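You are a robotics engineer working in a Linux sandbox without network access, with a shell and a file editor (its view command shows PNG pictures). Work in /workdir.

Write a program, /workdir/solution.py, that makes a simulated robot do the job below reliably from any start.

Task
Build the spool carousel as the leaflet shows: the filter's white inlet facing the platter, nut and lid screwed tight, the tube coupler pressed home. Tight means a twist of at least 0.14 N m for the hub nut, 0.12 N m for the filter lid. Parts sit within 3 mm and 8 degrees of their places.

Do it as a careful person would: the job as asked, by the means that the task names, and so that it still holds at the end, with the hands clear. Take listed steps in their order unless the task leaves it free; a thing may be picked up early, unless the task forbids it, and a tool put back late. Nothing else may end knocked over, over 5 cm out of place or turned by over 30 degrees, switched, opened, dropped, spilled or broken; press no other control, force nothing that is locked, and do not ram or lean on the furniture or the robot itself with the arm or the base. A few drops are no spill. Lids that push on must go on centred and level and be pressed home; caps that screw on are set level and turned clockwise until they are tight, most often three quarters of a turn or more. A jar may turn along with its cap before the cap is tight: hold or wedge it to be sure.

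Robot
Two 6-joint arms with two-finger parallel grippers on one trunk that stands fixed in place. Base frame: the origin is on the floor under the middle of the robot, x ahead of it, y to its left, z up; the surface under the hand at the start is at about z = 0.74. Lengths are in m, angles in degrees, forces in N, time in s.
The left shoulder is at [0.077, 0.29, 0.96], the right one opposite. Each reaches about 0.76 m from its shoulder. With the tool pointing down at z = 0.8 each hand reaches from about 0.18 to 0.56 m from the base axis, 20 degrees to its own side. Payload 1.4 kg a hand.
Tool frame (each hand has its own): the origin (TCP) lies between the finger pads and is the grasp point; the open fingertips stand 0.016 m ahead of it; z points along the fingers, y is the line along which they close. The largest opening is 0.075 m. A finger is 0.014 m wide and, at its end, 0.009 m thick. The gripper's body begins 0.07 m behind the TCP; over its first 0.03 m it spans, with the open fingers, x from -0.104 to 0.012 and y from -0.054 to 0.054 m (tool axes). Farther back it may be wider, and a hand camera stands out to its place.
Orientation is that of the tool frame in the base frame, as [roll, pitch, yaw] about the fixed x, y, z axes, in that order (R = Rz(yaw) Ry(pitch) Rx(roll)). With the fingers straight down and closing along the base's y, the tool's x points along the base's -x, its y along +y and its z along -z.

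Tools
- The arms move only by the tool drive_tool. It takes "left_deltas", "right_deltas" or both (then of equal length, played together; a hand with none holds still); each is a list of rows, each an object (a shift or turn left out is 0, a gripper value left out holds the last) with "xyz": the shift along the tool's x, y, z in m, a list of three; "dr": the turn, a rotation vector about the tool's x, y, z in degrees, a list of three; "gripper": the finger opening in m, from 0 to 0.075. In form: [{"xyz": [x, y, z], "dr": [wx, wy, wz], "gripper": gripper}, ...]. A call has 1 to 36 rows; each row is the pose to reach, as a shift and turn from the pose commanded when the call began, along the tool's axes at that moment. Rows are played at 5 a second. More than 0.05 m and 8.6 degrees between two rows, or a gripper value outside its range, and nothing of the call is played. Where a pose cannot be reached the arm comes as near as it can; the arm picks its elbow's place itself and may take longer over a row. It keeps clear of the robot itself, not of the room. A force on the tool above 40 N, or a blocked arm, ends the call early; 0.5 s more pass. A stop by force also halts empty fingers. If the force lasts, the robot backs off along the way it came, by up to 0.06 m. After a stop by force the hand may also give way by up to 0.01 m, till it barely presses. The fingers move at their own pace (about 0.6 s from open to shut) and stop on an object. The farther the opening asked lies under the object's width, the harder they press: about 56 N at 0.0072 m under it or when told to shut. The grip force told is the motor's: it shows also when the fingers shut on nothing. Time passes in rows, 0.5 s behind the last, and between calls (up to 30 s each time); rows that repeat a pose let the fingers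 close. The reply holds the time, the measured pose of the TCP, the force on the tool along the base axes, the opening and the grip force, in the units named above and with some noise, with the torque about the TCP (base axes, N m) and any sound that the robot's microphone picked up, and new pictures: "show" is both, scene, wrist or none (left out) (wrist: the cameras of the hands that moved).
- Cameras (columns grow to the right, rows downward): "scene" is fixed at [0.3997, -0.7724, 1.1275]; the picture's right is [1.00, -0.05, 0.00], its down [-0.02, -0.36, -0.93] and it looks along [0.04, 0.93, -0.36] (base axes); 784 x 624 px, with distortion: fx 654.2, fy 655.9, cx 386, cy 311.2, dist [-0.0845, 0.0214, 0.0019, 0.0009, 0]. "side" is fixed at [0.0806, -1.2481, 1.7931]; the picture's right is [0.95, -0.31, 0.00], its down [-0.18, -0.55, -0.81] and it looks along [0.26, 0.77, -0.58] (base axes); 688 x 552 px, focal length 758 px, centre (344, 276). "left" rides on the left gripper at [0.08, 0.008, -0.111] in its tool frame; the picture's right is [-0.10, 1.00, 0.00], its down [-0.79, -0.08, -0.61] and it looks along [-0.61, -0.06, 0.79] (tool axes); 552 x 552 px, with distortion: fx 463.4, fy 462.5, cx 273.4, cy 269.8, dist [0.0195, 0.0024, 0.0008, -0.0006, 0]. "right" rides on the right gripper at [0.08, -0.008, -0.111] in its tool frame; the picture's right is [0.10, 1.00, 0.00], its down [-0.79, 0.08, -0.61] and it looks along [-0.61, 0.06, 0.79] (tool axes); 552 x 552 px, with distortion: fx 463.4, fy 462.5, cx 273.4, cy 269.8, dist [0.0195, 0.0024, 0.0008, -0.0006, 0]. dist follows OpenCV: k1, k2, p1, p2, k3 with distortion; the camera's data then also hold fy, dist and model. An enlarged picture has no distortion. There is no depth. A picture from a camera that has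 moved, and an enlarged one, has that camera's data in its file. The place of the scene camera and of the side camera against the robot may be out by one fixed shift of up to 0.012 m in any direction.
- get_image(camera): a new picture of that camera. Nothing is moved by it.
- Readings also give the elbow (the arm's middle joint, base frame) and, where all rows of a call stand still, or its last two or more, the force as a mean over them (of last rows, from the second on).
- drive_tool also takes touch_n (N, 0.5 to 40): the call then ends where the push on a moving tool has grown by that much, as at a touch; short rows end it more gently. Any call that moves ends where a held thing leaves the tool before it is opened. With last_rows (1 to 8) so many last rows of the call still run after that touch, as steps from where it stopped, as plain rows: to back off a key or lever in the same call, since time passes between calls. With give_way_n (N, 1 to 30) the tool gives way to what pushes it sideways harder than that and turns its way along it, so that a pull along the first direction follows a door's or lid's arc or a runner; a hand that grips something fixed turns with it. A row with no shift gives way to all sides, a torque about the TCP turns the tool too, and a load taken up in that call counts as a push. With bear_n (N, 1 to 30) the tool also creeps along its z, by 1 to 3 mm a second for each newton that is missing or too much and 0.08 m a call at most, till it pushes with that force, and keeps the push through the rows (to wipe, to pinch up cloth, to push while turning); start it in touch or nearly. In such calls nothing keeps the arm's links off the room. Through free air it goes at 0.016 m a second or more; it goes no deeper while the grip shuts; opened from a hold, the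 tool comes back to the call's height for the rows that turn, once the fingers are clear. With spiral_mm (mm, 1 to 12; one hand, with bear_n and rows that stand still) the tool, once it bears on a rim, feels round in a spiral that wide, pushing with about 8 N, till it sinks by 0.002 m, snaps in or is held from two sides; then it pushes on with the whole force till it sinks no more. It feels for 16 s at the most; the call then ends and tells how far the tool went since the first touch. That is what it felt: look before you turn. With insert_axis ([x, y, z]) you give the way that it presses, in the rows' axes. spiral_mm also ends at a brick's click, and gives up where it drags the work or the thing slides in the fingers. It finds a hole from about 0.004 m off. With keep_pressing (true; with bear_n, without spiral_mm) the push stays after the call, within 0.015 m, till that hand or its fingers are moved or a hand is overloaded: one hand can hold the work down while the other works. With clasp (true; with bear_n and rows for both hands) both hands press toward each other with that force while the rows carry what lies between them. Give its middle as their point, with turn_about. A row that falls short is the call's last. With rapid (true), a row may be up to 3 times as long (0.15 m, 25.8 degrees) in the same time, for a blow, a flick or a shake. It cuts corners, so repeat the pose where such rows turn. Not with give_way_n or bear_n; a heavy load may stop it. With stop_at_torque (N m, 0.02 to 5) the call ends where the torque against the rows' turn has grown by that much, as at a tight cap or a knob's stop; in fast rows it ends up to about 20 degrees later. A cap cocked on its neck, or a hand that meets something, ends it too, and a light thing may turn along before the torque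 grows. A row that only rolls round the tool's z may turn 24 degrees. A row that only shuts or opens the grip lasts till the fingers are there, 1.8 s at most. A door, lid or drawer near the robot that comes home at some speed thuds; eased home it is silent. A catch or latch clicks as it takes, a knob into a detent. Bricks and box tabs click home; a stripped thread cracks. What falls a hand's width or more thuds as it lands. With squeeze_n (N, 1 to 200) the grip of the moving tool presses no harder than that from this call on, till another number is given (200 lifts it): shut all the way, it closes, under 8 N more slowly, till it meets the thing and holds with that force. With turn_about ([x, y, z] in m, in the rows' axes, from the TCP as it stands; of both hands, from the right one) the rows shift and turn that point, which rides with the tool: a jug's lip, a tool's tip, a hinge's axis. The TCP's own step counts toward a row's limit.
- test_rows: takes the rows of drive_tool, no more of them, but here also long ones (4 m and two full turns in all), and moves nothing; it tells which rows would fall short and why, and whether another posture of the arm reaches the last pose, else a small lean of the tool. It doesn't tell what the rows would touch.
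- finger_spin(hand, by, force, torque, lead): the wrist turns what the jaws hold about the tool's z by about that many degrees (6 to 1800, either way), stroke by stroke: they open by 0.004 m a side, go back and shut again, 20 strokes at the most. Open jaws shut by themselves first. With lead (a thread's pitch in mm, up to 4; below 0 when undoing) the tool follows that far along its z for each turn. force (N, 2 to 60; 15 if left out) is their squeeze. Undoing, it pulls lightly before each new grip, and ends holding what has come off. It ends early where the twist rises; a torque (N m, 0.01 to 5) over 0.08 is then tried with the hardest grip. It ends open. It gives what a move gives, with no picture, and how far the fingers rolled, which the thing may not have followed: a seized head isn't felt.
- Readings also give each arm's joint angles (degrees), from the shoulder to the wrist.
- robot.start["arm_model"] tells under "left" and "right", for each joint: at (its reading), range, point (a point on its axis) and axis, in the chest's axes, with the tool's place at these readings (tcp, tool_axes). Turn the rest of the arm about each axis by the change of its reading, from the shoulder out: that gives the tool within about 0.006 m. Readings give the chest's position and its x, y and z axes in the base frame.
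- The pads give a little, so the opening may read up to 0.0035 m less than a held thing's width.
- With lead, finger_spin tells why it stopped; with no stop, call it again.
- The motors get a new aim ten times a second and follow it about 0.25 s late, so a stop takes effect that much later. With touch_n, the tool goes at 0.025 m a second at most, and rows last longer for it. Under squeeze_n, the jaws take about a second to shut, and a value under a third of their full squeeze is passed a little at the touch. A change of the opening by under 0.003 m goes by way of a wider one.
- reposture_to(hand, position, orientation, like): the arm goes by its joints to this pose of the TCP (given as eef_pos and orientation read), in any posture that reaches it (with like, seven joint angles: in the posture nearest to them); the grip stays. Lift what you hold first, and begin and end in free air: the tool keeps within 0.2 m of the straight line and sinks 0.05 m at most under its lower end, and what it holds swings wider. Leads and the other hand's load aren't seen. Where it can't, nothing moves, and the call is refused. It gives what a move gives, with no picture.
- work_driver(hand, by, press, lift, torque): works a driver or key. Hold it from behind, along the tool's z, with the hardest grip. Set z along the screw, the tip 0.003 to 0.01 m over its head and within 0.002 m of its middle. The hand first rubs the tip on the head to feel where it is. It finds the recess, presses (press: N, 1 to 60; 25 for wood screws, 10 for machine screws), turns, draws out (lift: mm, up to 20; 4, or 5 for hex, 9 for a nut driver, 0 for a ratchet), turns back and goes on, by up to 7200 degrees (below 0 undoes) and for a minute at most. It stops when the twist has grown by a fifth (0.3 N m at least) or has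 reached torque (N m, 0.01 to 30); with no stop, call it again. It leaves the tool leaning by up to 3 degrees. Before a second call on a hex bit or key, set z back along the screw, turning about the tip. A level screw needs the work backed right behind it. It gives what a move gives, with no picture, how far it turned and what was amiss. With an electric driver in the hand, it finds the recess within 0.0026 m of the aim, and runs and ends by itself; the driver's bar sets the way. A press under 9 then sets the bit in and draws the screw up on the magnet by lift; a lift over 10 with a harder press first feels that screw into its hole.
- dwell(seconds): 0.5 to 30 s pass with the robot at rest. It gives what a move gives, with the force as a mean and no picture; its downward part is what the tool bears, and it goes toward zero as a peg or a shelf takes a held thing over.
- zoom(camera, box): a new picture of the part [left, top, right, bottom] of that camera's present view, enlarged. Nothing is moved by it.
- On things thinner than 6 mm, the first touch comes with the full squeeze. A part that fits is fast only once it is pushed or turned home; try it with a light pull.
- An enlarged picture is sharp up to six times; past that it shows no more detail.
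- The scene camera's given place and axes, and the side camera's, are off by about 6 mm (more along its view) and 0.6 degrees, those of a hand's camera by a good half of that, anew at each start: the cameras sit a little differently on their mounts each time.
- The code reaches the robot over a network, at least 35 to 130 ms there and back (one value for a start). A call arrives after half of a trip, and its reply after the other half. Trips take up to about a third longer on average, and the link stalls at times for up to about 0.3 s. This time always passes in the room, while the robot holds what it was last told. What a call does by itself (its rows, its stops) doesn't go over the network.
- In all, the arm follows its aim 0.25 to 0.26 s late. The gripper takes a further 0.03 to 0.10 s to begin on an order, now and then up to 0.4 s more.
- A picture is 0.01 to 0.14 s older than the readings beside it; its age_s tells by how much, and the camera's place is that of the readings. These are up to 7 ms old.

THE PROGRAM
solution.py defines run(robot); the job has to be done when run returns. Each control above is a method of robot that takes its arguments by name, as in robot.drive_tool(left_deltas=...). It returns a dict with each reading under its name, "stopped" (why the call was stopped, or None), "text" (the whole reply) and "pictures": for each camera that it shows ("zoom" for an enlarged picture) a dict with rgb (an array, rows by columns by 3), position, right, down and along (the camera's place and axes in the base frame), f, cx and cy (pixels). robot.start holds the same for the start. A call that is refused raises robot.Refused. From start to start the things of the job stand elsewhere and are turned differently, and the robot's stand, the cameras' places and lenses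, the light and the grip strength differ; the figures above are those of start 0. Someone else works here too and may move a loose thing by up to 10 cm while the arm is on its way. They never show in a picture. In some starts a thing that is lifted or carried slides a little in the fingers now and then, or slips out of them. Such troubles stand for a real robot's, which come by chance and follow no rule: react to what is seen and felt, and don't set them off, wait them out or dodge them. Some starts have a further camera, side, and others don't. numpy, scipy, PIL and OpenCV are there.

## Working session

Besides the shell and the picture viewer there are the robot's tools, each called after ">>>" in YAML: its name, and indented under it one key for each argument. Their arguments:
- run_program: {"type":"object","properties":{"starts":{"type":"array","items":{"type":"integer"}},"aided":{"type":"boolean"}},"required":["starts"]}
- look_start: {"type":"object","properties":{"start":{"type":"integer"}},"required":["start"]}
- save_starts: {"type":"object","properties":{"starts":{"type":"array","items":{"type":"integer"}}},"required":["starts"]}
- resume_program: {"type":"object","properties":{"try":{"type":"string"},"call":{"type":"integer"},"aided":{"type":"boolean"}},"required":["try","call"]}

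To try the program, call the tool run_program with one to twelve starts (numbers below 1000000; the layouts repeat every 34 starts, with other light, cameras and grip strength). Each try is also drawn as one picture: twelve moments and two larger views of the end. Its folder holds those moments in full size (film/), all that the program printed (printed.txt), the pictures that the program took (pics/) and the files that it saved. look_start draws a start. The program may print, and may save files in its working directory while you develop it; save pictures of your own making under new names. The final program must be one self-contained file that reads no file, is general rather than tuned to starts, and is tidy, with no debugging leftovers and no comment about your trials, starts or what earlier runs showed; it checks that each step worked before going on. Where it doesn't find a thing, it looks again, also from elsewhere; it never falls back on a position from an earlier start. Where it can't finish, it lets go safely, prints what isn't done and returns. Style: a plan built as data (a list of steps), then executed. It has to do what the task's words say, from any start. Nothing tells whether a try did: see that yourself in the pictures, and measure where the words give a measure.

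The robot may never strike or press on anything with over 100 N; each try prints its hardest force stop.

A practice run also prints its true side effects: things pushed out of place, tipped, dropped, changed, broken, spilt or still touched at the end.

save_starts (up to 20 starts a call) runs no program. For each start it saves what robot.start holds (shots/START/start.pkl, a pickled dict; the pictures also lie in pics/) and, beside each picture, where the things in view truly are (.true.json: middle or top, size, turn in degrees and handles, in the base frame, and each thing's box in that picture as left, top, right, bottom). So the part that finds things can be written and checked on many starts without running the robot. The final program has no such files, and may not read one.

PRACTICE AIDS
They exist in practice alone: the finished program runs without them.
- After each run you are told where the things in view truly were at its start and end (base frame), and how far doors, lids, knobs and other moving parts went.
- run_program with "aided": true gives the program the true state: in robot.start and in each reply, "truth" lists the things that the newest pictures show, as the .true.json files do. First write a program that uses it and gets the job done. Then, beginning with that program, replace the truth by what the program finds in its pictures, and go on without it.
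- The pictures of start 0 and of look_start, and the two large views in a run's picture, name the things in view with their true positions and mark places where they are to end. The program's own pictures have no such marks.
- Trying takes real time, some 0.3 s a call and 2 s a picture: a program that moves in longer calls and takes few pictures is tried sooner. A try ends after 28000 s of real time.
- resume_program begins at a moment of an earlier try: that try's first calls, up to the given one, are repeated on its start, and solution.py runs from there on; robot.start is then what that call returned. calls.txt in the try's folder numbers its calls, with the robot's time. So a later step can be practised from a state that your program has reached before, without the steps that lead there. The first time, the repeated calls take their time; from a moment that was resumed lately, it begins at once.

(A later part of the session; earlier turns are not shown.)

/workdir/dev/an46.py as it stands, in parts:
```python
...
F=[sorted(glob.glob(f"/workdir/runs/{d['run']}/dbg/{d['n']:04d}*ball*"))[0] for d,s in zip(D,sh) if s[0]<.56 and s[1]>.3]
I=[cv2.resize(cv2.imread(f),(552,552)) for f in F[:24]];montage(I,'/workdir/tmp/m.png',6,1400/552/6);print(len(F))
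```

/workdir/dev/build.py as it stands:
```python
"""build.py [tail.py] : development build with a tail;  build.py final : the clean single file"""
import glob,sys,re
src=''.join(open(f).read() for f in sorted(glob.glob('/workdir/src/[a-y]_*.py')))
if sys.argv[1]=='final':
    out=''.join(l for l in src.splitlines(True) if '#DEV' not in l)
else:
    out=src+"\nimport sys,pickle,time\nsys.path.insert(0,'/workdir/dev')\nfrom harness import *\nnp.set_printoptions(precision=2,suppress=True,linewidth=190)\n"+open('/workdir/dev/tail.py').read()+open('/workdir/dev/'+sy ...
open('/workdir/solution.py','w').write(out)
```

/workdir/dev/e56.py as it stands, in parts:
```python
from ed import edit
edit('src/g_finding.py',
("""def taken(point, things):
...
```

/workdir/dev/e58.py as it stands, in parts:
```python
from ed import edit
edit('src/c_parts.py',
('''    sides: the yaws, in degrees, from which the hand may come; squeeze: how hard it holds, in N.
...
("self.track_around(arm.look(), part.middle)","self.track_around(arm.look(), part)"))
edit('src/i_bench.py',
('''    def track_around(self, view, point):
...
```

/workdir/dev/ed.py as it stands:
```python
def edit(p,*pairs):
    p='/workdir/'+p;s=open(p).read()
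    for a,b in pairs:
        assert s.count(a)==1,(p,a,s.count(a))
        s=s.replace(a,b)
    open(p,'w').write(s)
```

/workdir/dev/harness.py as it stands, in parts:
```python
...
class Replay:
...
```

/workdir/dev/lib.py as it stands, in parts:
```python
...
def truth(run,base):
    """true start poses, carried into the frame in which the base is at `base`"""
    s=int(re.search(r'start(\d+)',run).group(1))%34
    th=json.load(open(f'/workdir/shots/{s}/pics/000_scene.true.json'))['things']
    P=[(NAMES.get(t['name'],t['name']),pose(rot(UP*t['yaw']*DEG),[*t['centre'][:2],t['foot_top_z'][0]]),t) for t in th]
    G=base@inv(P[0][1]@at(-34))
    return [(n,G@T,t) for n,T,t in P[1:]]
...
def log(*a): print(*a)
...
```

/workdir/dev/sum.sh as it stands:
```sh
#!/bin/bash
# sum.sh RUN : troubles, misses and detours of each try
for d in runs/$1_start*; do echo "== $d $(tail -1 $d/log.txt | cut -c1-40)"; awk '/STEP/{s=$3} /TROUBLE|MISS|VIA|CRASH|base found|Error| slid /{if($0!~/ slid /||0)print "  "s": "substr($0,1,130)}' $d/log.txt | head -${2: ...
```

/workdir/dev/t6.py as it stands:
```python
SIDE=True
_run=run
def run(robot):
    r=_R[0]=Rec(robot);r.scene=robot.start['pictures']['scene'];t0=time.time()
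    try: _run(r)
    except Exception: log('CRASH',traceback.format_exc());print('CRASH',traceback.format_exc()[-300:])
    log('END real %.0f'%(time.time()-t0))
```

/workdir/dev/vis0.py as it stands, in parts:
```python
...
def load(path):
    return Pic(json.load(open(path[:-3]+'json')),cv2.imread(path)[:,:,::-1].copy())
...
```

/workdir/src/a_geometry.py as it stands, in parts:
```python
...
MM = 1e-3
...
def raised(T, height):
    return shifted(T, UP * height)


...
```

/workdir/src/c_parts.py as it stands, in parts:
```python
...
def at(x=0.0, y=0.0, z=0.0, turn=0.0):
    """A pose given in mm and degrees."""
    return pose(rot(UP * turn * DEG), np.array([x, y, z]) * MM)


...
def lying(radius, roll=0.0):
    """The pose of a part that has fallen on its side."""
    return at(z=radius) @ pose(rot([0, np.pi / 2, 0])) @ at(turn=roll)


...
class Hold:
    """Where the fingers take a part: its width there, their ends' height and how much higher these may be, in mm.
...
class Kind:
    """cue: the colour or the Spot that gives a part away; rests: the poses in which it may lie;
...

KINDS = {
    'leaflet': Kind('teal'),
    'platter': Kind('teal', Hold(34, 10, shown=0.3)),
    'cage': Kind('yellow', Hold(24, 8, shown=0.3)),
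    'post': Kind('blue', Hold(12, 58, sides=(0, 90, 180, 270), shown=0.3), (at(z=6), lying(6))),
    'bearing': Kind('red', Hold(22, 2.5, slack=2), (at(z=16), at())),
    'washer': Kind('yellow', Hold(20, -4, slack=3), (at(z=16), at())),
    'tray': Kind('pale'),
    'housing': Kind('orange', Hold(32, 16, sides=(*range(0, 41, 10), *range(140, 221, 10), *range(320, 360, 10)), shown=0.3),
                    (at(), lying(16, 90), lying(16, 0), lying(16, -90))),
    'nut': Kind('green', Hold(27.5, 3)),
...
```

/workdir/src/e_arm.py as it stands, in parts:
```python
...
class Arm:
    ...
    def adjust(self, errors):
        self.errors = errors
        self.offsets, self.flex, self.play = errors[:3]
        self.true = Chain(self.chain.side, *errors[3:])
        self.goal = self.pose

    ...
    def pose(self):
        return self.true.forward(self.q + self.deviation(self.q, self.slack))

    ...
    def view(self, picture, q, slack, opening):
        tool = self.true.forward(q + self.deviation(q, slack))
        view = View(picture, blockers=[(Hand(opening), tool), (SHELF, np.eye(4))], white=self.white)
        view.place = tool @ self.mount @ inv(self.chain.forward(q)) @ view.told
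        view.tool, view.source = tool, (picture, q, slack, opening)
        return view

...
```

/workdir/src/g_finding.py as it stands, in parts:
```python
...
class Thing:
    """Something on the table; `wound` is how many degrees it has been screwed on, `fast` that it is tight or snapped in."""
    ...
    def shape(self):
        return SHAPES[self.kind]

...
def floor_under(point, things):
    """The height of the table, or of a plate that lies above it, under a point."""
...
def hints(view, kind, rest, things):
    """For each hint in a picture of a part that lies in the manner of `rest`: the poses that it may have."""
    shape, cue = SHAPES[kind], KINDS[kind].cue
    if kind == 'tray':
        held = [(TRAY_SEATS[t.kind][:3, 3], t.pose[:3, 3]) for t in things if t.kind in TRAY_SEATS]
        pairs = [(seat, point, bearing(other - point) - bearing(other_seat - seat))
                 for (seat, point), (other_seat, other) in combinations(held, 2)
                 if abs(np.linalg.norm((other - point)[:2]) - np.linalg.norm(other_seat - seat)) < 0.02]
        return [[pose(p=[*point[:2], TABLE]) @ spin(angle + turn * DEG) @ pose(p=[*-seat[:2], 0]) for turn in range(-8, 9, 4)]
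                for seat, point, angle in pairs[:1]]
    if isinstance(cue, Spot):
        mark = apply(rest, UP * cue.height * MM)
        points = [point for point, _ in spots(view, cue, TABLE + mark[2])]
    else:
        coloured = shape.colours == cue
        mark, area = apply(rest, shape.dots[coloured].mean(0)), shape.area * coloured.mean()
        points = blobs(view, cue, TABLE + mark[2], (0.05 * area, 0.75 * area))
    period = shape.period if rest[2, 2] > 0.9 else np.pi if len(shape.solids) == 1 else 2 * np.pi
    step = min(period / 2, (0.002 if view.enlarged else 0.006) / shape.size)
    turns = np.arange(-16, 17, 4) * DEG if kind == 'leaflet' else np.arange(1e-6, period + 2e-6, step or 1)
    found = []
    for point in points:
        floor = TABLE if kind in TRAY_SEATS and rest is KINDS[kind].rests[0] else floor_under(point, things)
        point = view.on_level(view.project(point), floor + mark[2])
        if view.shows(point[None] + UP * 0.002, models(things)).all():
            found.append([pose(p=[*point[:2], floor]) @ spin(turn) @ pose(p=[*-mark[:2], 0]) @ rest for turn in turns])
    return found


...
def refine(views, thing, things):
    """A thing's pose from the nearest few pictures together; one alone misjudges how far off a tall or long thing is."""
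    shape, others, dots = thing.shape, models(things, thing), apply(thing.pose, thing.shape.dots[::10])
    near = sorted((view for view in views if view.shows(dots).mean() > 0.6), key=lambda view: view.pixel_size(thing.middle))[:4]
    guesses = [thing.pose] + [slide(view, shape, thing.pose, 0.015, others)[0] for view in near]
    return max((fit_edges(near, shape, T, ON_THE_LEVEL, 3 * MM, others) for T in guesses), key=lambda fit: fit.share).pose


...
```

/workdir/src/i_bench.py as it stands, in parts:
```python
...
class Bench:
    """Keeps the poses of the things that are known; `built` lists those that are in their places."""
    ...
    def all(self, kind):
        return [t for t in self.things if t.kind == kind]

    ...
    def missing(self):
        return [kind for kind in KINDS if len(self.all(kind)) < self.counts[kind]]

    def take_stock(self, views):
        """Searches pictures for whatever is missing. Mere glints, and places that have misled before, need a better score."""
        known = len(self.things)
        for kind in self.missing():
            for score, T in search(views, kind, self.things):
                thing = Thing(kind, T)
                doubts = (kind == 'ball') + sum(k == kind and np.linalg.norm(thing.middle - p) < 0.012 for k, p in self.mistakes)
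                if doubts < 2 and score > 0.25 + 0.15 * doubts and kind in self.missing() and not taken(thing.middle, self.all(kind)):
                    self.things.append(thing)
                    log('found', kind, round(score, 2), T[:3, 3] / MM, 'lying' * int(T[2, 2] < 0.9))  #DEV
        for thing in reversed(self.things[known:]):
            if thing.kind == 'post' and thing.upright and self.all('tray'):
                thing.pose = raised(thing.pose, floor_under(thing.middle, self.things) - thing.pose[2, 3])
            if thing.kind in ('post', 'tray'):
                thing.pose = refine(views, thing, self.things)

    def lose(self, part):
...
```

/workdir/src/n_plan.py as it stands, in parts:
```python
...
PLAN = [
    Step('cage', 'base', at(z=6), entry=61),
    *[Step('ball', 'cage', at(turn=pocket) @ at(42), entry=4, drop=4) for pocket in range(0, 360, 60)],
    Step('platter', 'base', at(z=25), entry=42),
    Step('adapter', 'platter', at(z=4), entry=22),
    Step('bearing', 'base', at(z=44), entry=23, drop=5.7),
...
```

```bash
cd /workdir; cat > dev/e59.py <<'E'
from ed import edit
edit('src/c_parts.py',
("""    'post': Kind('blue', Hold(12, 58, sides=(0, 90, 180, 270), shown=0.3), (at(z=6), lying(6))),
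""",""),
("""    'tray': Kind('pale'),
""","""    'tray': Kind('pale'),
    'post': Kind('blue', Hold(12, 58, sides=(0, 90, 180, 270), shown=0.3), (at(z=6), lying(6))),
"""),
("KINDS = {\n","# In the order in which they are searched for: what has been found helps to find the rest.\nKINDS = {\n"))
edit('src/g_finding.py',("for seat, point, angle in pairs[:1]]","for seat, point, angle in pairs]"))
edit('src/i_bench.py',
("""        known = len(self.things)
        for kind in self.missing():
""","""        for kind in self.missing():
"""),
("""                    self.things.append(thing)
                    log('found', kind, round(score, 2), T[:3, 3] / MM, 'lying' * int(T[2, 2] < 0.9))  #DEV
        for thing in reversed(self.things[known:]):
            if thing.kind == 'post' and thing.upright and self.all('tray'):
                thing.pose = raised(thing.pose, floor_under(thing.middle, self.things) - thing.pose[2, 3])
            if thing.kind in ('post', 'tray'):
                thing.pose = refine(views, thing, self.things)
""","""                    if kind == 'post' and thing.upright and self.all('tray'):
                        thing.pose = raised(T, floor_under(thing.middle, self.things) - T[2, 3])
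                    if kind in ('post', 'tray'):
                        thing.pose = refine(views, thing, self.things)
                    self.things.append(thing)
                    log('found', kind, round(score, 2), thing.pose[:3, 3] / MM, 'lying' * int(T[2, 2] < 0.9))  #DEV
"""))
E
PYTHONPATH=dev python3 dev/e59.py && cd dev && cat > an61.py <<'E'
"""stock taking on saved survey views"""
from lib import *
import io,contextlib
for run in sys.argv[1:]:
    A,S,B=pickle.load(open(f'/workdir/tmp/sv_{run}.pkl','rb'));b=Bench(Replay(run),PLAN)
    arms={a.name:a for a in b.arms}
    for h,a in arms.items(): a.mount,a.white=A[h][:2];a.adjust(A[h][2])
    V=[arms[h].view(*s) for h,s in S]
    b.things=[Thing('base',B)];b.built=b.things[:];t=time.time();f=io.StringIO()
    with contextlib.redirect_stdout(f): b.take_stock(V)
    print(run,'%.0fs'%(time.time()-t),b.missing(),[' '.join(l.split()[1:3]) for l in f.getvalue().splitlines() if 'ball' not in l])
    T=[t for n,t,_ in truth(run,B) if n=='post'][0];print('   ',(b.all('post')[0].pose[:3,3]-T[:3,3])/MM,flush=True)
E
export OMP_NUM_THREADS=1; (python3 an61.py 034_start47 034_start49 033_start68 034_start75 033_start41 > ../tmp/a.txt 2>&1 &) ; python3 an61.py 033_start39 034_start43 031_start53 031_start42 034_start46; sleep 10; cat ../tmp/a.txt
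```

```text
033_start39 22s [] ['leaflet 0.58', 'platter 0.8', 'cage 0.7', 'bearing 0.66', 'washer 0.64', 'tray 0.58', 'post 0.69', 'housing 0.68', 'nut 0.67', 'felt 0.7', 'coupler 0.55', 'adapter 0.61', 'lid 0.75']
    [ 0.25 -0.16  0.  ]
034_start43 20s [] ['leaflet 0.6', 'platter 0.79', 'cage 0.68', 'bearing 0.71', 'washer 0.64', 'tray 0.5', 'post 0.67', 'housing 0.62', 'nut 0.58', 'felt 0.69', 'coupler 0.64', 'adapter 0.62', 'lid 0.79']
    [-0.38  0.97 -0.  ]
031_start53 20s [] ['leaflet 0.56', 'platter 0.79', 'cage 0.72', 'bearing 0.68', 'washer 0.56', 'tray 0.51', 'post 0.61', 'housing 0.61', 'nut 0.63', 'felt 0.59', 'coupler 0.53', 'adapter 0.58', 'lid 0.52']
    [-0.68  0.05 -0.  ]
031_start42 20s [] ['leaflet 0.54', 'platter 0.71', 'cage 0.71', 'bearing 0.61', 'washer 0.66', 'tray 0.51', 'post 0.6', 'housing 0.67', 'nut 0.65', 'felt 0.71', 'coupler 0.55', 'adapter 0.59', 'lid 0.76']
    [ 0.65 -0.75  0.  ]
034_start46 17s [] ['leaflet 0.56', 'platter 0.77', 'cage 0.76', 'bearing 0.65', 'washer 0.59', 'tray 0.51', 'post 0.65', 'housing 0.59', 'nut 0.52', 'felt 0.64', 'coupler 0.45', 'adapter 0.5', 'lid 0.73']
    [ 0.25  1.28 -0.  ]
034_start47 22s [] ['leaflet 0.44', 'platter 0.77', 'cage 0.7', 'bearing 0.69', 'washer 0.63', 'tray 0.41', 'post 0.63', 'housing 0.6', 'nut 0.68', 'felt 0.7', 'coupler 0.38', 'adapter 0.66', 'lid 0.76']
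    [-0.38 -0.62 -0.  ]
034_start49 20s [] ['leaflet 0.36', 'platter 0.77', 'cage 0.55', 'bearing 0.69', 'washer 0.6', 'tray 0.56', 'post 0.64', 'housing 0.66', 'nut 0.59', 'felt 0.68', 'coupler 0.52', 'adapter 0.57', 'lid 0.73']
    [ 0.51 -0.12 -0.  ]
033_start68 20s [] ['leaflet 0.55', 'platter 0.7', 'cage 0.73', 'bearing 0.7', 'washer 0.56', 'tray 0.5', 'post 0.54', 'housing 0.62', 'nut 0.54', 'felt 0.66', 'coupler 0.49', 'adapter 0.69', 'lid 0.37']
    [-1.13  0.54 -0.  ]
034_start75 18s [] ['leaflet 0.53', 'platter 0.79', 'cage 0.78', 'bearing 0.71', 'washer 0.67', 'tray 0.53', 'post 0.66', 'housing 0.62', 'nut 0.58', 'felt 0.65', 'coupler 0.32', 'adapter 0.64', 'lid 0.51']
    [ 0.47 -0.97 -0.  ]
033_start41 16s [] ['leaflet 0.55', 'platter 0.79', 'cage 0.77', 'bearing 0.72', 'washer 0.67', 'tray 0.56', 'post 0.67', 'housing 0.66', 'nut 0.62', 'felt 0.65', 'coupler 0.41', 'adapter 0.67', 'lid 0.52']
    [ 0.61 -1.34 -0.  ]
```

```bash
cd /workdir; cp -r src old/src_035; python3 dev/build.py t6.py; df -h /workdir | tail -1; du -sh runs state
```

```text
/dev/vda        252G   16G   66G  19% /
13G	runs
1.1G	state
```

>>> run_program:
  starts: [52,54,55,56,57,59,60,168]

```text
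start 52: the program ran to its end; ended at 1268 s after 660 calls; force stops 0; side effects: none; picture: runs/035_start52/film.png
truly, at the start (base frame, m): carousel base middle [0.401, 0.084, 0.773], turned -92.0 degrees; ball cage middle [0.365, 0.353, 0.749], turned -35.0 degrees; steel ball middle [0.447, 0.246, 0.749], turned 20.0 degrees; steel ball middle [0.6, -0.075, 0.749], turned 61.0 degrees; steel ball middle [0.674, 0.277, 0.749], turned 21.0 degrees; steel ball middle [0.505, 0.245, 0.749], turned 10.0 degrees; steel ball middle [0.425, -0.27, 0.749], turned 19.0 degrees; steel ball middle [0.357, -0.123, 0.749], turned 6.0 degrees; spool platter middle [0.543, 0.392, 0.753], turned 68.0 degrees; ball bearing middle [0.619, 0.211, 0.759], turned -86.0 degrees; hub adapter middle [0.459, -0.159, 0.751], turned 147.0 degrees; brass washer middle [0.623, 0.156, 0.757], turned -86.0 degrees; filter post middle [0.627, 0.096, 0.786], turned -86.0 degrees; filter housing middle [0.54, -0.253, 0.759], turned -66.0 degrees; felt wiper middle [0.518, 0.033, 0.749], turned -159.0 degrees; hub nut middle [0.361, -0.07, 0.746], turned 163.0 degrees
truly, at the end (base frame, m): carousel base middle [0.401, 0.084, 0.773], turned -91.0 degrees; ball cage middle [0.402, 0.118, 0.755], turned -71.0 degrees; steel ball middle [0.443, 0.109, 0.755], turned 1.0 degrees; steel ball middle [0.416, 0.077, 0.755], turned -17.0 degrees; steel ball middle [0.374, 0.086, 0.755], turned -57.0 degrees; steel ball middle [0.43, 0.149, 0.755], turned 24.0 degrees; spool platter middle [0.402, 0.118, 0.778], turned -56.0 degrees; ball bearing middle [0.402, 0.118, 0.787], turned -102.0 degrees; hub adapter middle [0.402, 0.118, 0.78], turned 131.0 degrees; brass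 washer middle [0.401, 0.118, 0.792], turned -88.0 degrees; filter post middle [0.398, -0.002, 0.786], turned -93.0 degrees; filter housing middle [0.399, 0.002, 0.831], turned -94.0 degrees; felt wiper middle [0.398, -0.003, 0.839], turned -154.0 degrees; hub nut middle [0.402, 0.118, 0.8], turned -129.0 degrees; filter lid middle [0.398, -0.002, 0.851], turned -74.0 degrees; tube coupler middle [0.398, -0.002, 0.874], turned 75.0 degrees
The carousel is built.

start 54: the program ran to its end; ended at 1512 s after 787 calls; force stops 0; side effects: none; picture: runs/035_start54/film.png
truly, at the start (base frame, m): carousel base middle [0.43, 0.095, 0.773], turned -91.0 degrees; ball cage middle [0.389, 0.292, 0.749], turned -143.0 degrees; steel ball middle [0.324, 0.105, 0.749], turned -47.0 degrees; steel ball middle [0.639, -0.159, 0.749], turned 121.0 degrees; steel ball middle [0.485, -0.115, 0.749], turned 49.0 degrees; steel ball middle [0.449, -0.075, 0.749], turned -92.0 degrees; steel ball middle [0.326, 0.191, 0.749], turned 88.0 degrees; steel ball middle [0.388, -0.118, 0.749], turned 157.0 degrees; spool platter middle [0.57, 0.366, 0.753], turned 55.0 degrees; ball bearing middle [0.616, 0.216, 0.759], turned -86.0 degrees; hub adapter middle [0.325, -0.158, 0.751], turned 30.0 degrees; brass washer middle [0.62, 0.162, 0.757], turned -86.0 degrees; filter post middle [0.624, 0.102, 0.786], turned -86.0 degrees; filter housing middle [0.443, -0.188, 0.759], turned -33.0 degrees; felt wiper middle [0.594, -0.212, 0.749], turned 162.0 degrees; hub nut middle [0.449, -0.272, 0.746], turned 0.0 degrees
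truly, at the end (base frame, m): carousel base middle [0.43, 0.095, 0.773], turned -91.0 degrees; ball cage middle [0.43, 0.129, 0.755], turned -166.0 degrees; steel ball middle [0.471, 0.138, 0.755], turned -19.0 degrees; steel ball middle [0.46, 0.099, 0.755], turned 106.0 degrees; steel ball middle [0.419, 0.088, 0.755], turned 38.0 degrees; steel ball middle [0.388, 0.119, 0.755], turned -141.0 degrees; steel ball middle [0.443, 0.169, 0.755], turned 128.0 degrees; steel ball middle [0.401, 0.159, 0.755], turned -73.0 degrees; spool platter middle [0.43, 0.129, 0.778], turned -165.0 degrees; ball bearing middle [0.43, 0.129, 0.787], turned -63.0 degrees; hub adapter middle [0.431, 0.129, 0.78], turned 28.0 degrees; filter post middle [0.428, 0.009, 0.786], turned -91.0 degrees; filter housing middle [0.428, 0.013, 0.831], turned -93.0 degrees; felt wiper middle [0.428, 0.009, 0.839], turned -157.0 degrees; hub nut middle [0.43, 0.129, 0.8], turned 121.0 degrees; filter lid middle [0.428, 0.009, 0.851], turned 19.0 degrees
The carousel is built.

start 55: the program ran to its end; ended at 1287 s after 655 calls; force stops 0; side effects: none; picture: runs/035_start55/film.png
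truly, at the start (base frame, m): carousel base middle [0.342, 0.011, 0.773], turned -94.0 degrees; ball cage middle [0.32, 0.256, 0.749], turned 5.0 degrees; steel ball middle [0.47, 0.25, 0.749], turned 47.0 degrees; steel ball middle [0.413, 0.195, 0.749], turned -95.0 degrees; steel ball middle [0.424, -0.088, 0.749], turned -89.0 degrees; steel ball middle [0.449, -0.257, 0.749], turned 59.0 degrees; steel ball middle [0.311, -0.237, 0.749], turned -147.0 degrees; steel ball middle [0.483, 0.185, 0.749], turned 88.0 degrees; spool platter middle [0.556, 0.369, 0.753], turned -64.0 degrees; ball bearing middle [0.609, 0.068, 0.759], turned -95.0 degrees; hub adapter middle [0.363, -0.167, 0.751], turned -90.0 degrees; brass washer middle [0.605, 0.014, 0.757], turned -95.0 degrees; filter post middle [0.6, -0.046, 0.786], turned -95.0 degrees; filter housing middle [0.295, -0.302, 0.759], turned 170.0 degrees; felt wiper middle [0.534, -0.247, 0.749], turned 49.0 degrees; hub nut middle [0.271, -0.176, 0.746], turned -93.0 degrees
truly, at the end (base frame, m): carousel base middle [0.342, 0.011, 0.773], turned -94.0 degrees; ball cage middle [0.345, 0.045, 0.755], turned -33.0 degrees; steel ball middle [0.382, 0.064, 0.755], turned 40.0 degrees; steel ball middle [0.38, 0.022, 0.755], turned -117.0 degrees; steel ball middle [0.307, 0.027, 0.755], turned 178.0 degrees; steel ball middle [0.342, 0.003, 0.755], turned 4.0 degrees; steel ball middle [0.309, 0.068, 0.755], turned -52.0 degrees; steel ball middle [0.347, 0.086, 0.755], turned 158.0 degrees; spool platter middle [0.344, 0.045, 0.778], turned 35.0 degrees; ball bearing middle [0.345, 0.045, 0.787], turned -123.0 degrees; hub adapter middle [0.344, 0.045, 0.78], turned -105.0 degrees; brass washer middle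 [0.345, 0.044, 0.792], turned -107.0 degrees; filter post middle [0.337, -0.075, 0.786], turned -5.0 degrees; filter housing middle [0.337, -0.071, 0.831], turned -95.0 degrees; felt wiper middle [0.337, -0.076, 0.839], turned 8.0 degrees; hub nut middle [0.345, 0.045, 0.8], turned -49.0 degrees
The carousel is built.

start 56: the program ran to its end; ended at 1277 s after 666 calls; force stops 0; side effects: none; picture: runs/035_start56/film.png
truly, at the start (base frame, m): carousel base middle [0.424, 0.086, 0.773], turned -92.0 degrees; ball cage middle [0.415, 0.304, 0.749], turned 40.0 degrees; steel ball middle [0.425, -0.055, 0.749], turned -95.0 degrees; steel ball middle [0.521, 0.279, 0.749], turned 177.0 degrees; steel ball middle [0.676, -0.119, 0.749], turned 170.0 degrees; steel ball middle [0.461, -0.094, 0.749], turned -34.0 degrees; steel ball middle [0.368, -0.11, 0.749], turned 74.0 degrees; steel ball middle [0.355, -0.06, 0.749], turned -111.0 degrees; spool platter middle [0.605, 0.386, 0.753], turned 82.0 degrees; ball bearing middle [0.602, 0.187, 0.759], turned -87.0 degrees; hub adapter middle [0.55, -0.288, 0.751], turned -77.0 degrees; brass washer middle [0.604, 0.132, 0.757], turned -87.0 degrees; filter post middle [0.607, 0.072, 0.786], turned -87.0 degrees; filter housing middle [0.405, -0.254, 0.759], turned -57.0 degrees; felt wiper middle [0.665, 0.256, 0.749], turned 0.0 degrees; hub nut middle [0.317, 0.063, 0.746], turned -87.0 degrees
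truly, at the end (base frame, m): carousel base middle [0.424, 0.086, 0.773], turned -92.0 degrees; ball cage middle [0.425, 0.12, 0.755], turned -3.0 degrees; steel ball middle [0.405, 0.158, 0.755], turned 16.0 degrees; steel ball middle [0.443, 0.083, 0.755], turned -167.0 degrees; steel ball middle [0.402, 0.085, 0.755], turned -50.0 degrees; steel ball middle [0.382, 0.123, 0.755], turned 0.0 degrees; steel ball middle [0.446, 0.156, 0.755], turned -35.0 degrees; spool platter middle [0.425, 0.12, 0.778], turned 79.0 degrees; ball bearing middle [0.425, 0.12, 0.787], turned -108.0 degrees; hub adapter middle [0.425, 0.12, 0.78], turned -33.0 degrees; brass washer middle [0.425, 0.12, 0.792], turned -145.0 degrees; filter post middle [0.42, 0.0, 0.786], turned -92.0 degrees; filter housing middle [0.421, 0.004, 0.831], turned -94.0 degrees; felt wiper middle [0.42, 0.0, 0.839], turned -30.0 degrees; hub nut middle [0.425, 0.12, 0.8], turned -37.0 degrees; filter lid middle [0.42, 0.0, 0.851], turned -33.0 degrees
The carousel is built.

start 57: the program ran to its end; ended at 1263 s after 686 calls; force stops 0; side effects: none; picture: runs/035_start57/film.png
truly, at the start (base frame, m): carousel base middle [0.401, 0.13, 0.773], turned -90.0 degrees; ball cage middle [0.388, 0.344, 0.749], turned -17.0 degrees; steel ball middle [0.504, 0.121, 0.749], turned -46.0 degrees; steel ball middle [0.509, 0.268, 0.749], turned 173.0 degrees; steel ball middle [0.333, 0.48, 0.749], turned -170.0 degrees; steel ball middle [0.371, -0.049, 0.749], turned 0.0 degrees; steel ball middle [0.504, -0.009, 0.749], turned -82.0 degrees; steel ball middle [0.466, -0.15, 0.749], turned -175.0 degrees; spool platter middle [0.619, 0.448, 0.753], turned -23.0 degrees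; ball bearing middle [0.616, 0.255, 0.759], turned -90.0 degrees; hub adapter middle [0.359, -0.101, 0.751], turned 90.0 degrees; brass washer middle [0.616, 0.2, 0.757], turned -90.0 degrees; filter post middle [0.616, 0.14, 0.786], turned -90.0 degrees; filter housing middle [0.426, -0.027, 0.759], turned -97.0 degrees; felt wiper middle [0.508, -0.188, 0.749], turned -155.0 degrees; hub nut middle [0.412, -0.226, 0.746], turned -166.0 degrees
truly, at the end (base frame, m): carousel base middle [0.401, 0.13, 0.773], turned -91.0 degrees; ball cage middle [0.402, 0.163, 0.755], turned -50.0 degrees; steel ball middle [0.375, 0.196, 0.755], turned 61.0 degrees; steel ball middle [0.416, 0.203, 0.755], turned -177.0 degrees; steel ball middle [0.443, 0.171, 0.755], turned 145.0 degrees; steel ball middle [0.36, 0.155, 0.755], turned -15.0 degrees; steel ball middle [0.388, 0.124, 0.755], turned -105.0 degrees; steel ball middle [0.428, 0.132, 0.755], turned -154.0 degrees; spool platter middle [0.401, 0.163, 0.778], turned -56.0 degrees; ball bearing middle [0.402, 0.164, 0.787], turned 62.0 degrees; hub adapter middle [0.401, 0.164, 0.78], turned 16.0 degrees; brass washer middle [0.402, 0.164, 0.792], turned -165.0 degrees; filter post middle [0.401, 0.044, 0.786], turned -91.0 degrees; filter housing middle [0.401, 0.048, 0.831], turned -92.0 degrees; felt wiper middle [0.401, 0.044, 0.839], turned 55.0 degrees; hub nut middle [0.402, 0.164, 0.8], turned -62.0 degrees
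The carousel is built.

start 59: the program ran to its end; ended at 1172 s after 622 calls; force stops 0; side effects: none; picture: runs/035_start59/film.png
truly, at the start (base frame, m): carousel base middle [0.315, 0.131, 0.773], turned -90.0 degrees; ball cage middle [0.259, 0.38, 0.749], turned -113.0 degrees; steel ball middle [0.333, 0.271, 0.749], turned 25.0 degrees; steel ball middle [0.262, -0.02, 0.749], turned 117.0 degrees; steel ball middle [0.565, 0.325, 0.749], turned 55.0 degrees; steel ball middle [0.384, -0.053, 0.749], turned 24.0 degrees; steel ball middle [0.478, -0.052, 0.749], turned 22.0 degrees; steel ball middle [0.4, 0.293, 0.749], turned -16.0 degrees; spool platter middle [0.436, 0.415, 0.753], turned -100.0 degrees; ball bearing middle [0.516, 0.255, 0.759], turned -90.0 degrees; hub adapter middle [0.489, -0.177, 0.751], turned 141.0 degrees; brass washer middle [0.516, 0.2, 0.757], turned -90.0 degrees; filter post middle [0.516, 0.14, 0.786], turned -90.0 degrees; filter housing middle [0.285, -0.089, 0.759], turned -95.0 degrees; felt wiper middle [0.422, 0.1, 0.749], turned -46.0 degrees; hub nut middle [0.433, -0.053, 0.746], turned 70.0 degrees
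truly, at the end (base frame, m): carousel base middle [0.315, 0.132, 0.773], turned -90.0 degrees; ball cage middle [0.314, 0.165, 0.755], turned 180.0 degrees; steel ball middle [0.356, 0.165, 0.755], turned 2.0 degrees; steel ball middle [0.336, 0.202, 0.755], turned -152.0 degrees; steel ball middle [0.273, 0.166, 0.755], turned -56.0 degrees; steel ball middle [0.294, 0.202, 0.755], turned 148.0 degrees; steel ball middle [0.293, 0.13, 0.755], turned -12.0 degrees; steel ball middle [0.335, 0.129, 0.755], turned -44.0 degrees; spool platter middle [0.315, 0.165, 0.778], turned -143.0 degrees; ball bearing middle [0.314, 0.166, 0.787], turned -153.0 degrees; hub adapter middle [0.314, 0.165, 0.78], turned -8.0 degrees; brass washer middle [0.314, 0.166, 0.792], turned -154.0 degrees; filter post middle [0.315, 0.046, 0.786], turned -90.0 degrees; filter housing middle [0.315, 0.05, 0.831], turned -90.0 degrees; felt wiper middle [0.314, 0.046, 0.839], turned -64.0 degrees; hub nut middle [0.314, 0.166, 0.8], turned -127.0 degrees
The carousel is built.

start 60: the program ran to its end; ended at 1184 s after 622 calls; force stops 0; side effects: none; picture: runs/035_start60/film.png
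truly, at the start (base frame, m): carousel base middle [0.302, 0.074, 0.773], turned 100.0 degrees; ball cage middle [0.267, 0.338, 0.749], turned -104.0 degrees; steel ball middle [0.523, 0.266, 0.749], turned 157.0 degrees; steel ball middle [0.402, -0.177, 0.749], turned 114.0 degrees; steel ball middle [0.39, -0.113, 0.749], turned -16.0 degrees; steel ball middle [0.37, 0.319, 0.749], turned 177.0 degrees; steel ball middle [0.4, 0.229, 0.749], turned 94.0 degrees; steel ball middle [0.516, 0.011, 0.755], turned 121.0 degrees; spool platter middle [0.494, 0.408, 0.753], turned 70.0 degrees; ball bearing middle [0.516, 0.205, 0.759], turned -90.0 degrees; hub adapter middle [0.259, -0.128, 0.751], turned -113.0 degrees; brass washer middle [0.516, 0.15, 0.757], turned -90.0 degrees; filter post middle [0.516, 0.09, 0.786], turned -90.0 degrees; filter housing middle [0.325, -0.206, 0.759], turned 71.0 degrees; felt wiper middle [0.562, 0.084, 0.749], turned 171.0 degrees; hub nut middle [0.474, -0.115, 0.746], turned -6.0 degrees
truly, at the end (base frame, m): carousel base middle [0.302, 0.074, 0.773], turned 100.0 degrees; ball cage middle [0.308, 0.04, 0.755], turned 166.0 degrees; steel ball middle [0.337, 0.071, 0.755], turned 147.0 degrees; steel ball middle [0.297, 0.081, 0.755], turned -154.0 degrees; steel ball middle [0.267, 0.05, 0.755], turned 64.0 degrees; steel ball middle [0.32, 0.0, 0.755], turned 115.0 degrees; steel ball middle [0.348, 0.031, 0.755], turned 55.0 degrees; steel ball middle [0.28, 0.01, 0.755], turned 100.0 degrees; spool platter middle [0.308, 0.041, 0.778], turned 22.0 degrees; ball bearing middle [0.308, 0.041, 0.787], turned -132.0 degrees; hub adapter middle [0.308, 0.041, 0.78], turned -95.0 degrees; brass washer middle [0.308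, 0.04, 0.792], turned 143.0 degrees; filter post middle [0.287, 0.159, 0.786], turned 100.0 degrees; filter housing middle [0.287, 0.155, 0.831], turned 99.0 degrees; felt wiper middle [0.287, 0.159, 0.839], turned 118.0 degrees; hub nut middle [0.308, 0.041, 0.8], turned 72.0 degrees
The carousel is built.

start 168: the program ran to its end; ended at 1587 s after 822 calls; force stops 0; side effects: none; picture: runs/035_start168/film.png
truly, at the start (base frame, m): carousel base middle [0.309, 0.117, 0.773], turned -176.0 degrees; ball cage middle [0.28, 0.31, 0.749], turned 85.0 degrees; steel ball middle [0.372, -0.091, 0.749], turned -170.0 degrees; steel ball middle [0.395, -0.028, 0.749], turned 61.0 degrees; steel ball middle [0.454, -0.09, 0.749], turned -135.0 degrees; steel ball middle [0.399, -0.206, 0.749], turned 129.0 degrees; steel ball middle [0.568, 0.088, 0.749], turned -7.0 degrees; steel ball middle [0.516, -0.216, 0.749], turned 103.0 degrees; spool platter middle [0.444, 0.399, 0.753], turned 132.0 degrees; ball bearing middle [0.516, 0.205, 0.759], turned -90.0 degrees; hub adapter middle [0.261, -0.076, 0.751], turned 148.0 degrees; brass washer middle [0.516, 0.15, 0.757], turned -90.0 degrees; filter post middle [0.516, 0.09, 0.786], turned -90.0 degrees; filter housing middle [0.287, -0.172, 0.759], turned -141.0 degrees; felt wiper middle [0.445, -0.032, 0.755], turned -43.0 degrees; hub nut middle [0.349, -0.173, 0.746], turned 35.0 degrees
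truly, at the end (base frame, m): carousel base middle [0.309, 0.117, 0.773], turned -176.0 degrees; ball cage middle [0.343, 0.119, 0.755], turned -34.0 degrees; steel ball middle [0.378, 0.095, 0.755], turned -178.0 degrees; steel ball middle [0.339, 0.077, 0.755], turned 9.0 degrees; steel ball middle [0.381, 0.138, 0.755], turned -108.0 degrees; steel ball middle [0.305, 0.101, 0.755], turned -102.0 degrees; steel ball middle [0.309, 0.142, 0.755], turned -175.0 degrees; spool platter middle [0.343, 0.119, 0.778], turned -60.0 degrees; ball bearing middle [0.343, 0.119, 0.787], turned 124.0 degrees; hub adapter middle [0.343, 0.119, 0.78], turned 30.0 degrees; brass washer middle [0.343, 0.119, 0.792], turned 35.0 degrees; filter post middle [0.223, 0.111, 0.786], turned -177.0 degrees; filter housing middle [0.227, 0.111, 0.831], turned -179.0 degrees; felt wiper middle [0.224, 0.111, 0.839], turned -13.0 degrees; hub nut middle [0.343, 0.119, 0.8], turned 122.0 degrees; filter lid middle [0.223, 0.111, 0.851], turned -9.0 degrees
The carousel is built.
```

```bash
cd /workdir; dev/sum.sh 035 24; python3 - <<'E'
import cv2,glob
im=cv2.imread('runs/035_start52/film.png');print(im.shape)
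import os;print(sorted(os.listdir('runs/035_start52/film')))
E
```

```text
== runs/035_start168 [822] END real 3040
  adapter: [281]   MISS
  bearing: [311]   MISS
  bearing: [320]   MISS
  bearing: [326]   MISS
  washer: [351]   MISS
  coupler: [704] TROUBLE the fingers did not get hold of the coupler
  coupler: [710] coupler right 7.45 at 502 53 763 yaw -79 pitch -25 VIA [ 0.4  -0.14]
  coupler: [739] TROUBLE the fingers did not get hold of the coupler
  coupler: [745] coupler left 6.15 at 497 56 764 yaw -84 pitch -10 VIA [ 0.37 -0.02]
  coupler: [755] TROUBLE the fingers did not get hold of the coupler
  coupler: [761] TROUBLE there is no room to take the coupler
  coupler: [771] TROUBLE there is no room to take the coupler
  coupler: [777] coupler left 7.97 at 497 57 764 yaw -84 pitch -9 VIA [ 0.37 -0.02]
== runs/035_start52 [660] END real 2468
  cage: [56]   MISS
  bearing: [257] TROUBLE the fingers did not get hold of the bearing
== runs/035_start54 [787] END real 2902
  cage: [46] TROUBLE the cage was not where it had been seen
  ball: [190] ball right 5.63 at 638 -162 759 yaw 19 pitch 35 VIA [ 0.38 -0.08]
  bearing: [295]   MISS
  bearing: [305]   MISS
  bearing: [312]   MISS
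  bearing: [322]   MISS
  bearing: [329]   MISS
  bearing: [330] TROUBLE the bearing does not go in
== runs/035_start55 [655] END real 2498
  bearing: [262] bearing left 6.67 at 595 70 775 yaw -26 pitch 30 VIA [0.38 0.16]
== runs/035_start56 [666] END real 2410
  ball: [174] ball right 5.80 at 668 -118 757 yaw 29 pitch 45 VIA [ 0.38 -0.08]
  bearing: [273] TROUBLE the fingers did not get hold of the bearing
  felt: [539] TROUBLE the felt was not where it had been seen
== runs/035_start57 [686] END real 2505
  bearing: [244] TROUBLE the left arm was stopped: stopped in row 2 (left hand): the held thing left the tool; the commanded pose is now the 
== runs/035_start59 [622] END real 2299
== runs/035_start60 [622] END real 2273
(1000, 1280, 3)
['00_0s.png', '01_40s.png', '02_98s.png', '03_139s.png', '04_219s.png', '05_312s.png', '06_436s.png', '07_602s.png', '08_830s.png', '09_975s.png', '10_1141s.png', '11_1268s.png']
```

```bash
cd /workdir; cat > dev/ends.py <<'E'
"""the large end views of a run's tries -> tmp/m.png"""
import cv2,glob,sys,numpy as np
T=[]
for d in sorted(glob.glob(f'/workdir/runs/{sys.argv[1]}_start*')):
    f=sorted(glob.glob(d+'/film/*.png'))[-1];im=cv2.imread(f);h,w=im.shape[:2]
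    im=cv2.resize(im[int(h*.12):int(h*.62),int(w*.15):int(w*.8)],(510,312),interpolation=cv2.INTER_CUBIC);cv2.putText(im,d.split('_')[-1],(5,20),0,.7,(0,0,255),2);T.append(im)
while len(T)%3:T.append(T[0]*0)
cv2.imwrite('/workdir/tmp/m.png',np.vstack([np.hstack(T[i:i+3]) for i in range(0,len(T),3)]))
E
python3 dev/ends.py 035; sed -n '/\[24[0-9]\]/p;/\[23[0-9]\]/p' runs/035_start57/log.txt | cut -c1-220
```

```text
[231]   base 0.87 223 (0.9 0.2 0.5 | -0.0 0.0 0.1) z -0.0
[232]   measure adapter 0.97 0.99 184 (0.1 -0.0 -0.4 | 0.2 -0.2 5.2)
[232] STEP bearing t 467.7
[232] bearing left 5.87 at 604 259 776 yaw -3 pitch 20 
[234]   measure bearing 0.88 0.98 133 (1.2 -0.1 -0.5 | 0.0 0.2 -0.9)
[234]   grasp 5.98 at 605 260 775 yaw -7 pitch 20
[237]   measure bearing 0.73 0.98 134 (-1.0 0.3 -0.5 | 0.0 0.4 -0.5)
[237]   measure bearing 0.69 0.98 133 (-1.4 0.3 0.2 | 0.0 -0.3 6.1)
[237]   grasp 6.04 at 604 260 775 yaw -8 pitch 19
[242]   down [ 0.53 -0.66  2.15] q3 49
[244] TROUBLE the left arm was stopped: stopped in row 2 (left hand): the held thing left the tool; the commanded pose is now the measured one
[246] STEP bearing t 490.3
[246] bearing left 5.45 at 606 263 775 yaw -248 pitch -20 
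[248]   measure bearing 0.97 0.98 133 (-0.2 0.2 -0.1 | 0.1 -0.2 -1.4)
[248]   grasp 5.42 at 607 263 775 yaw -248 pitch -20
```

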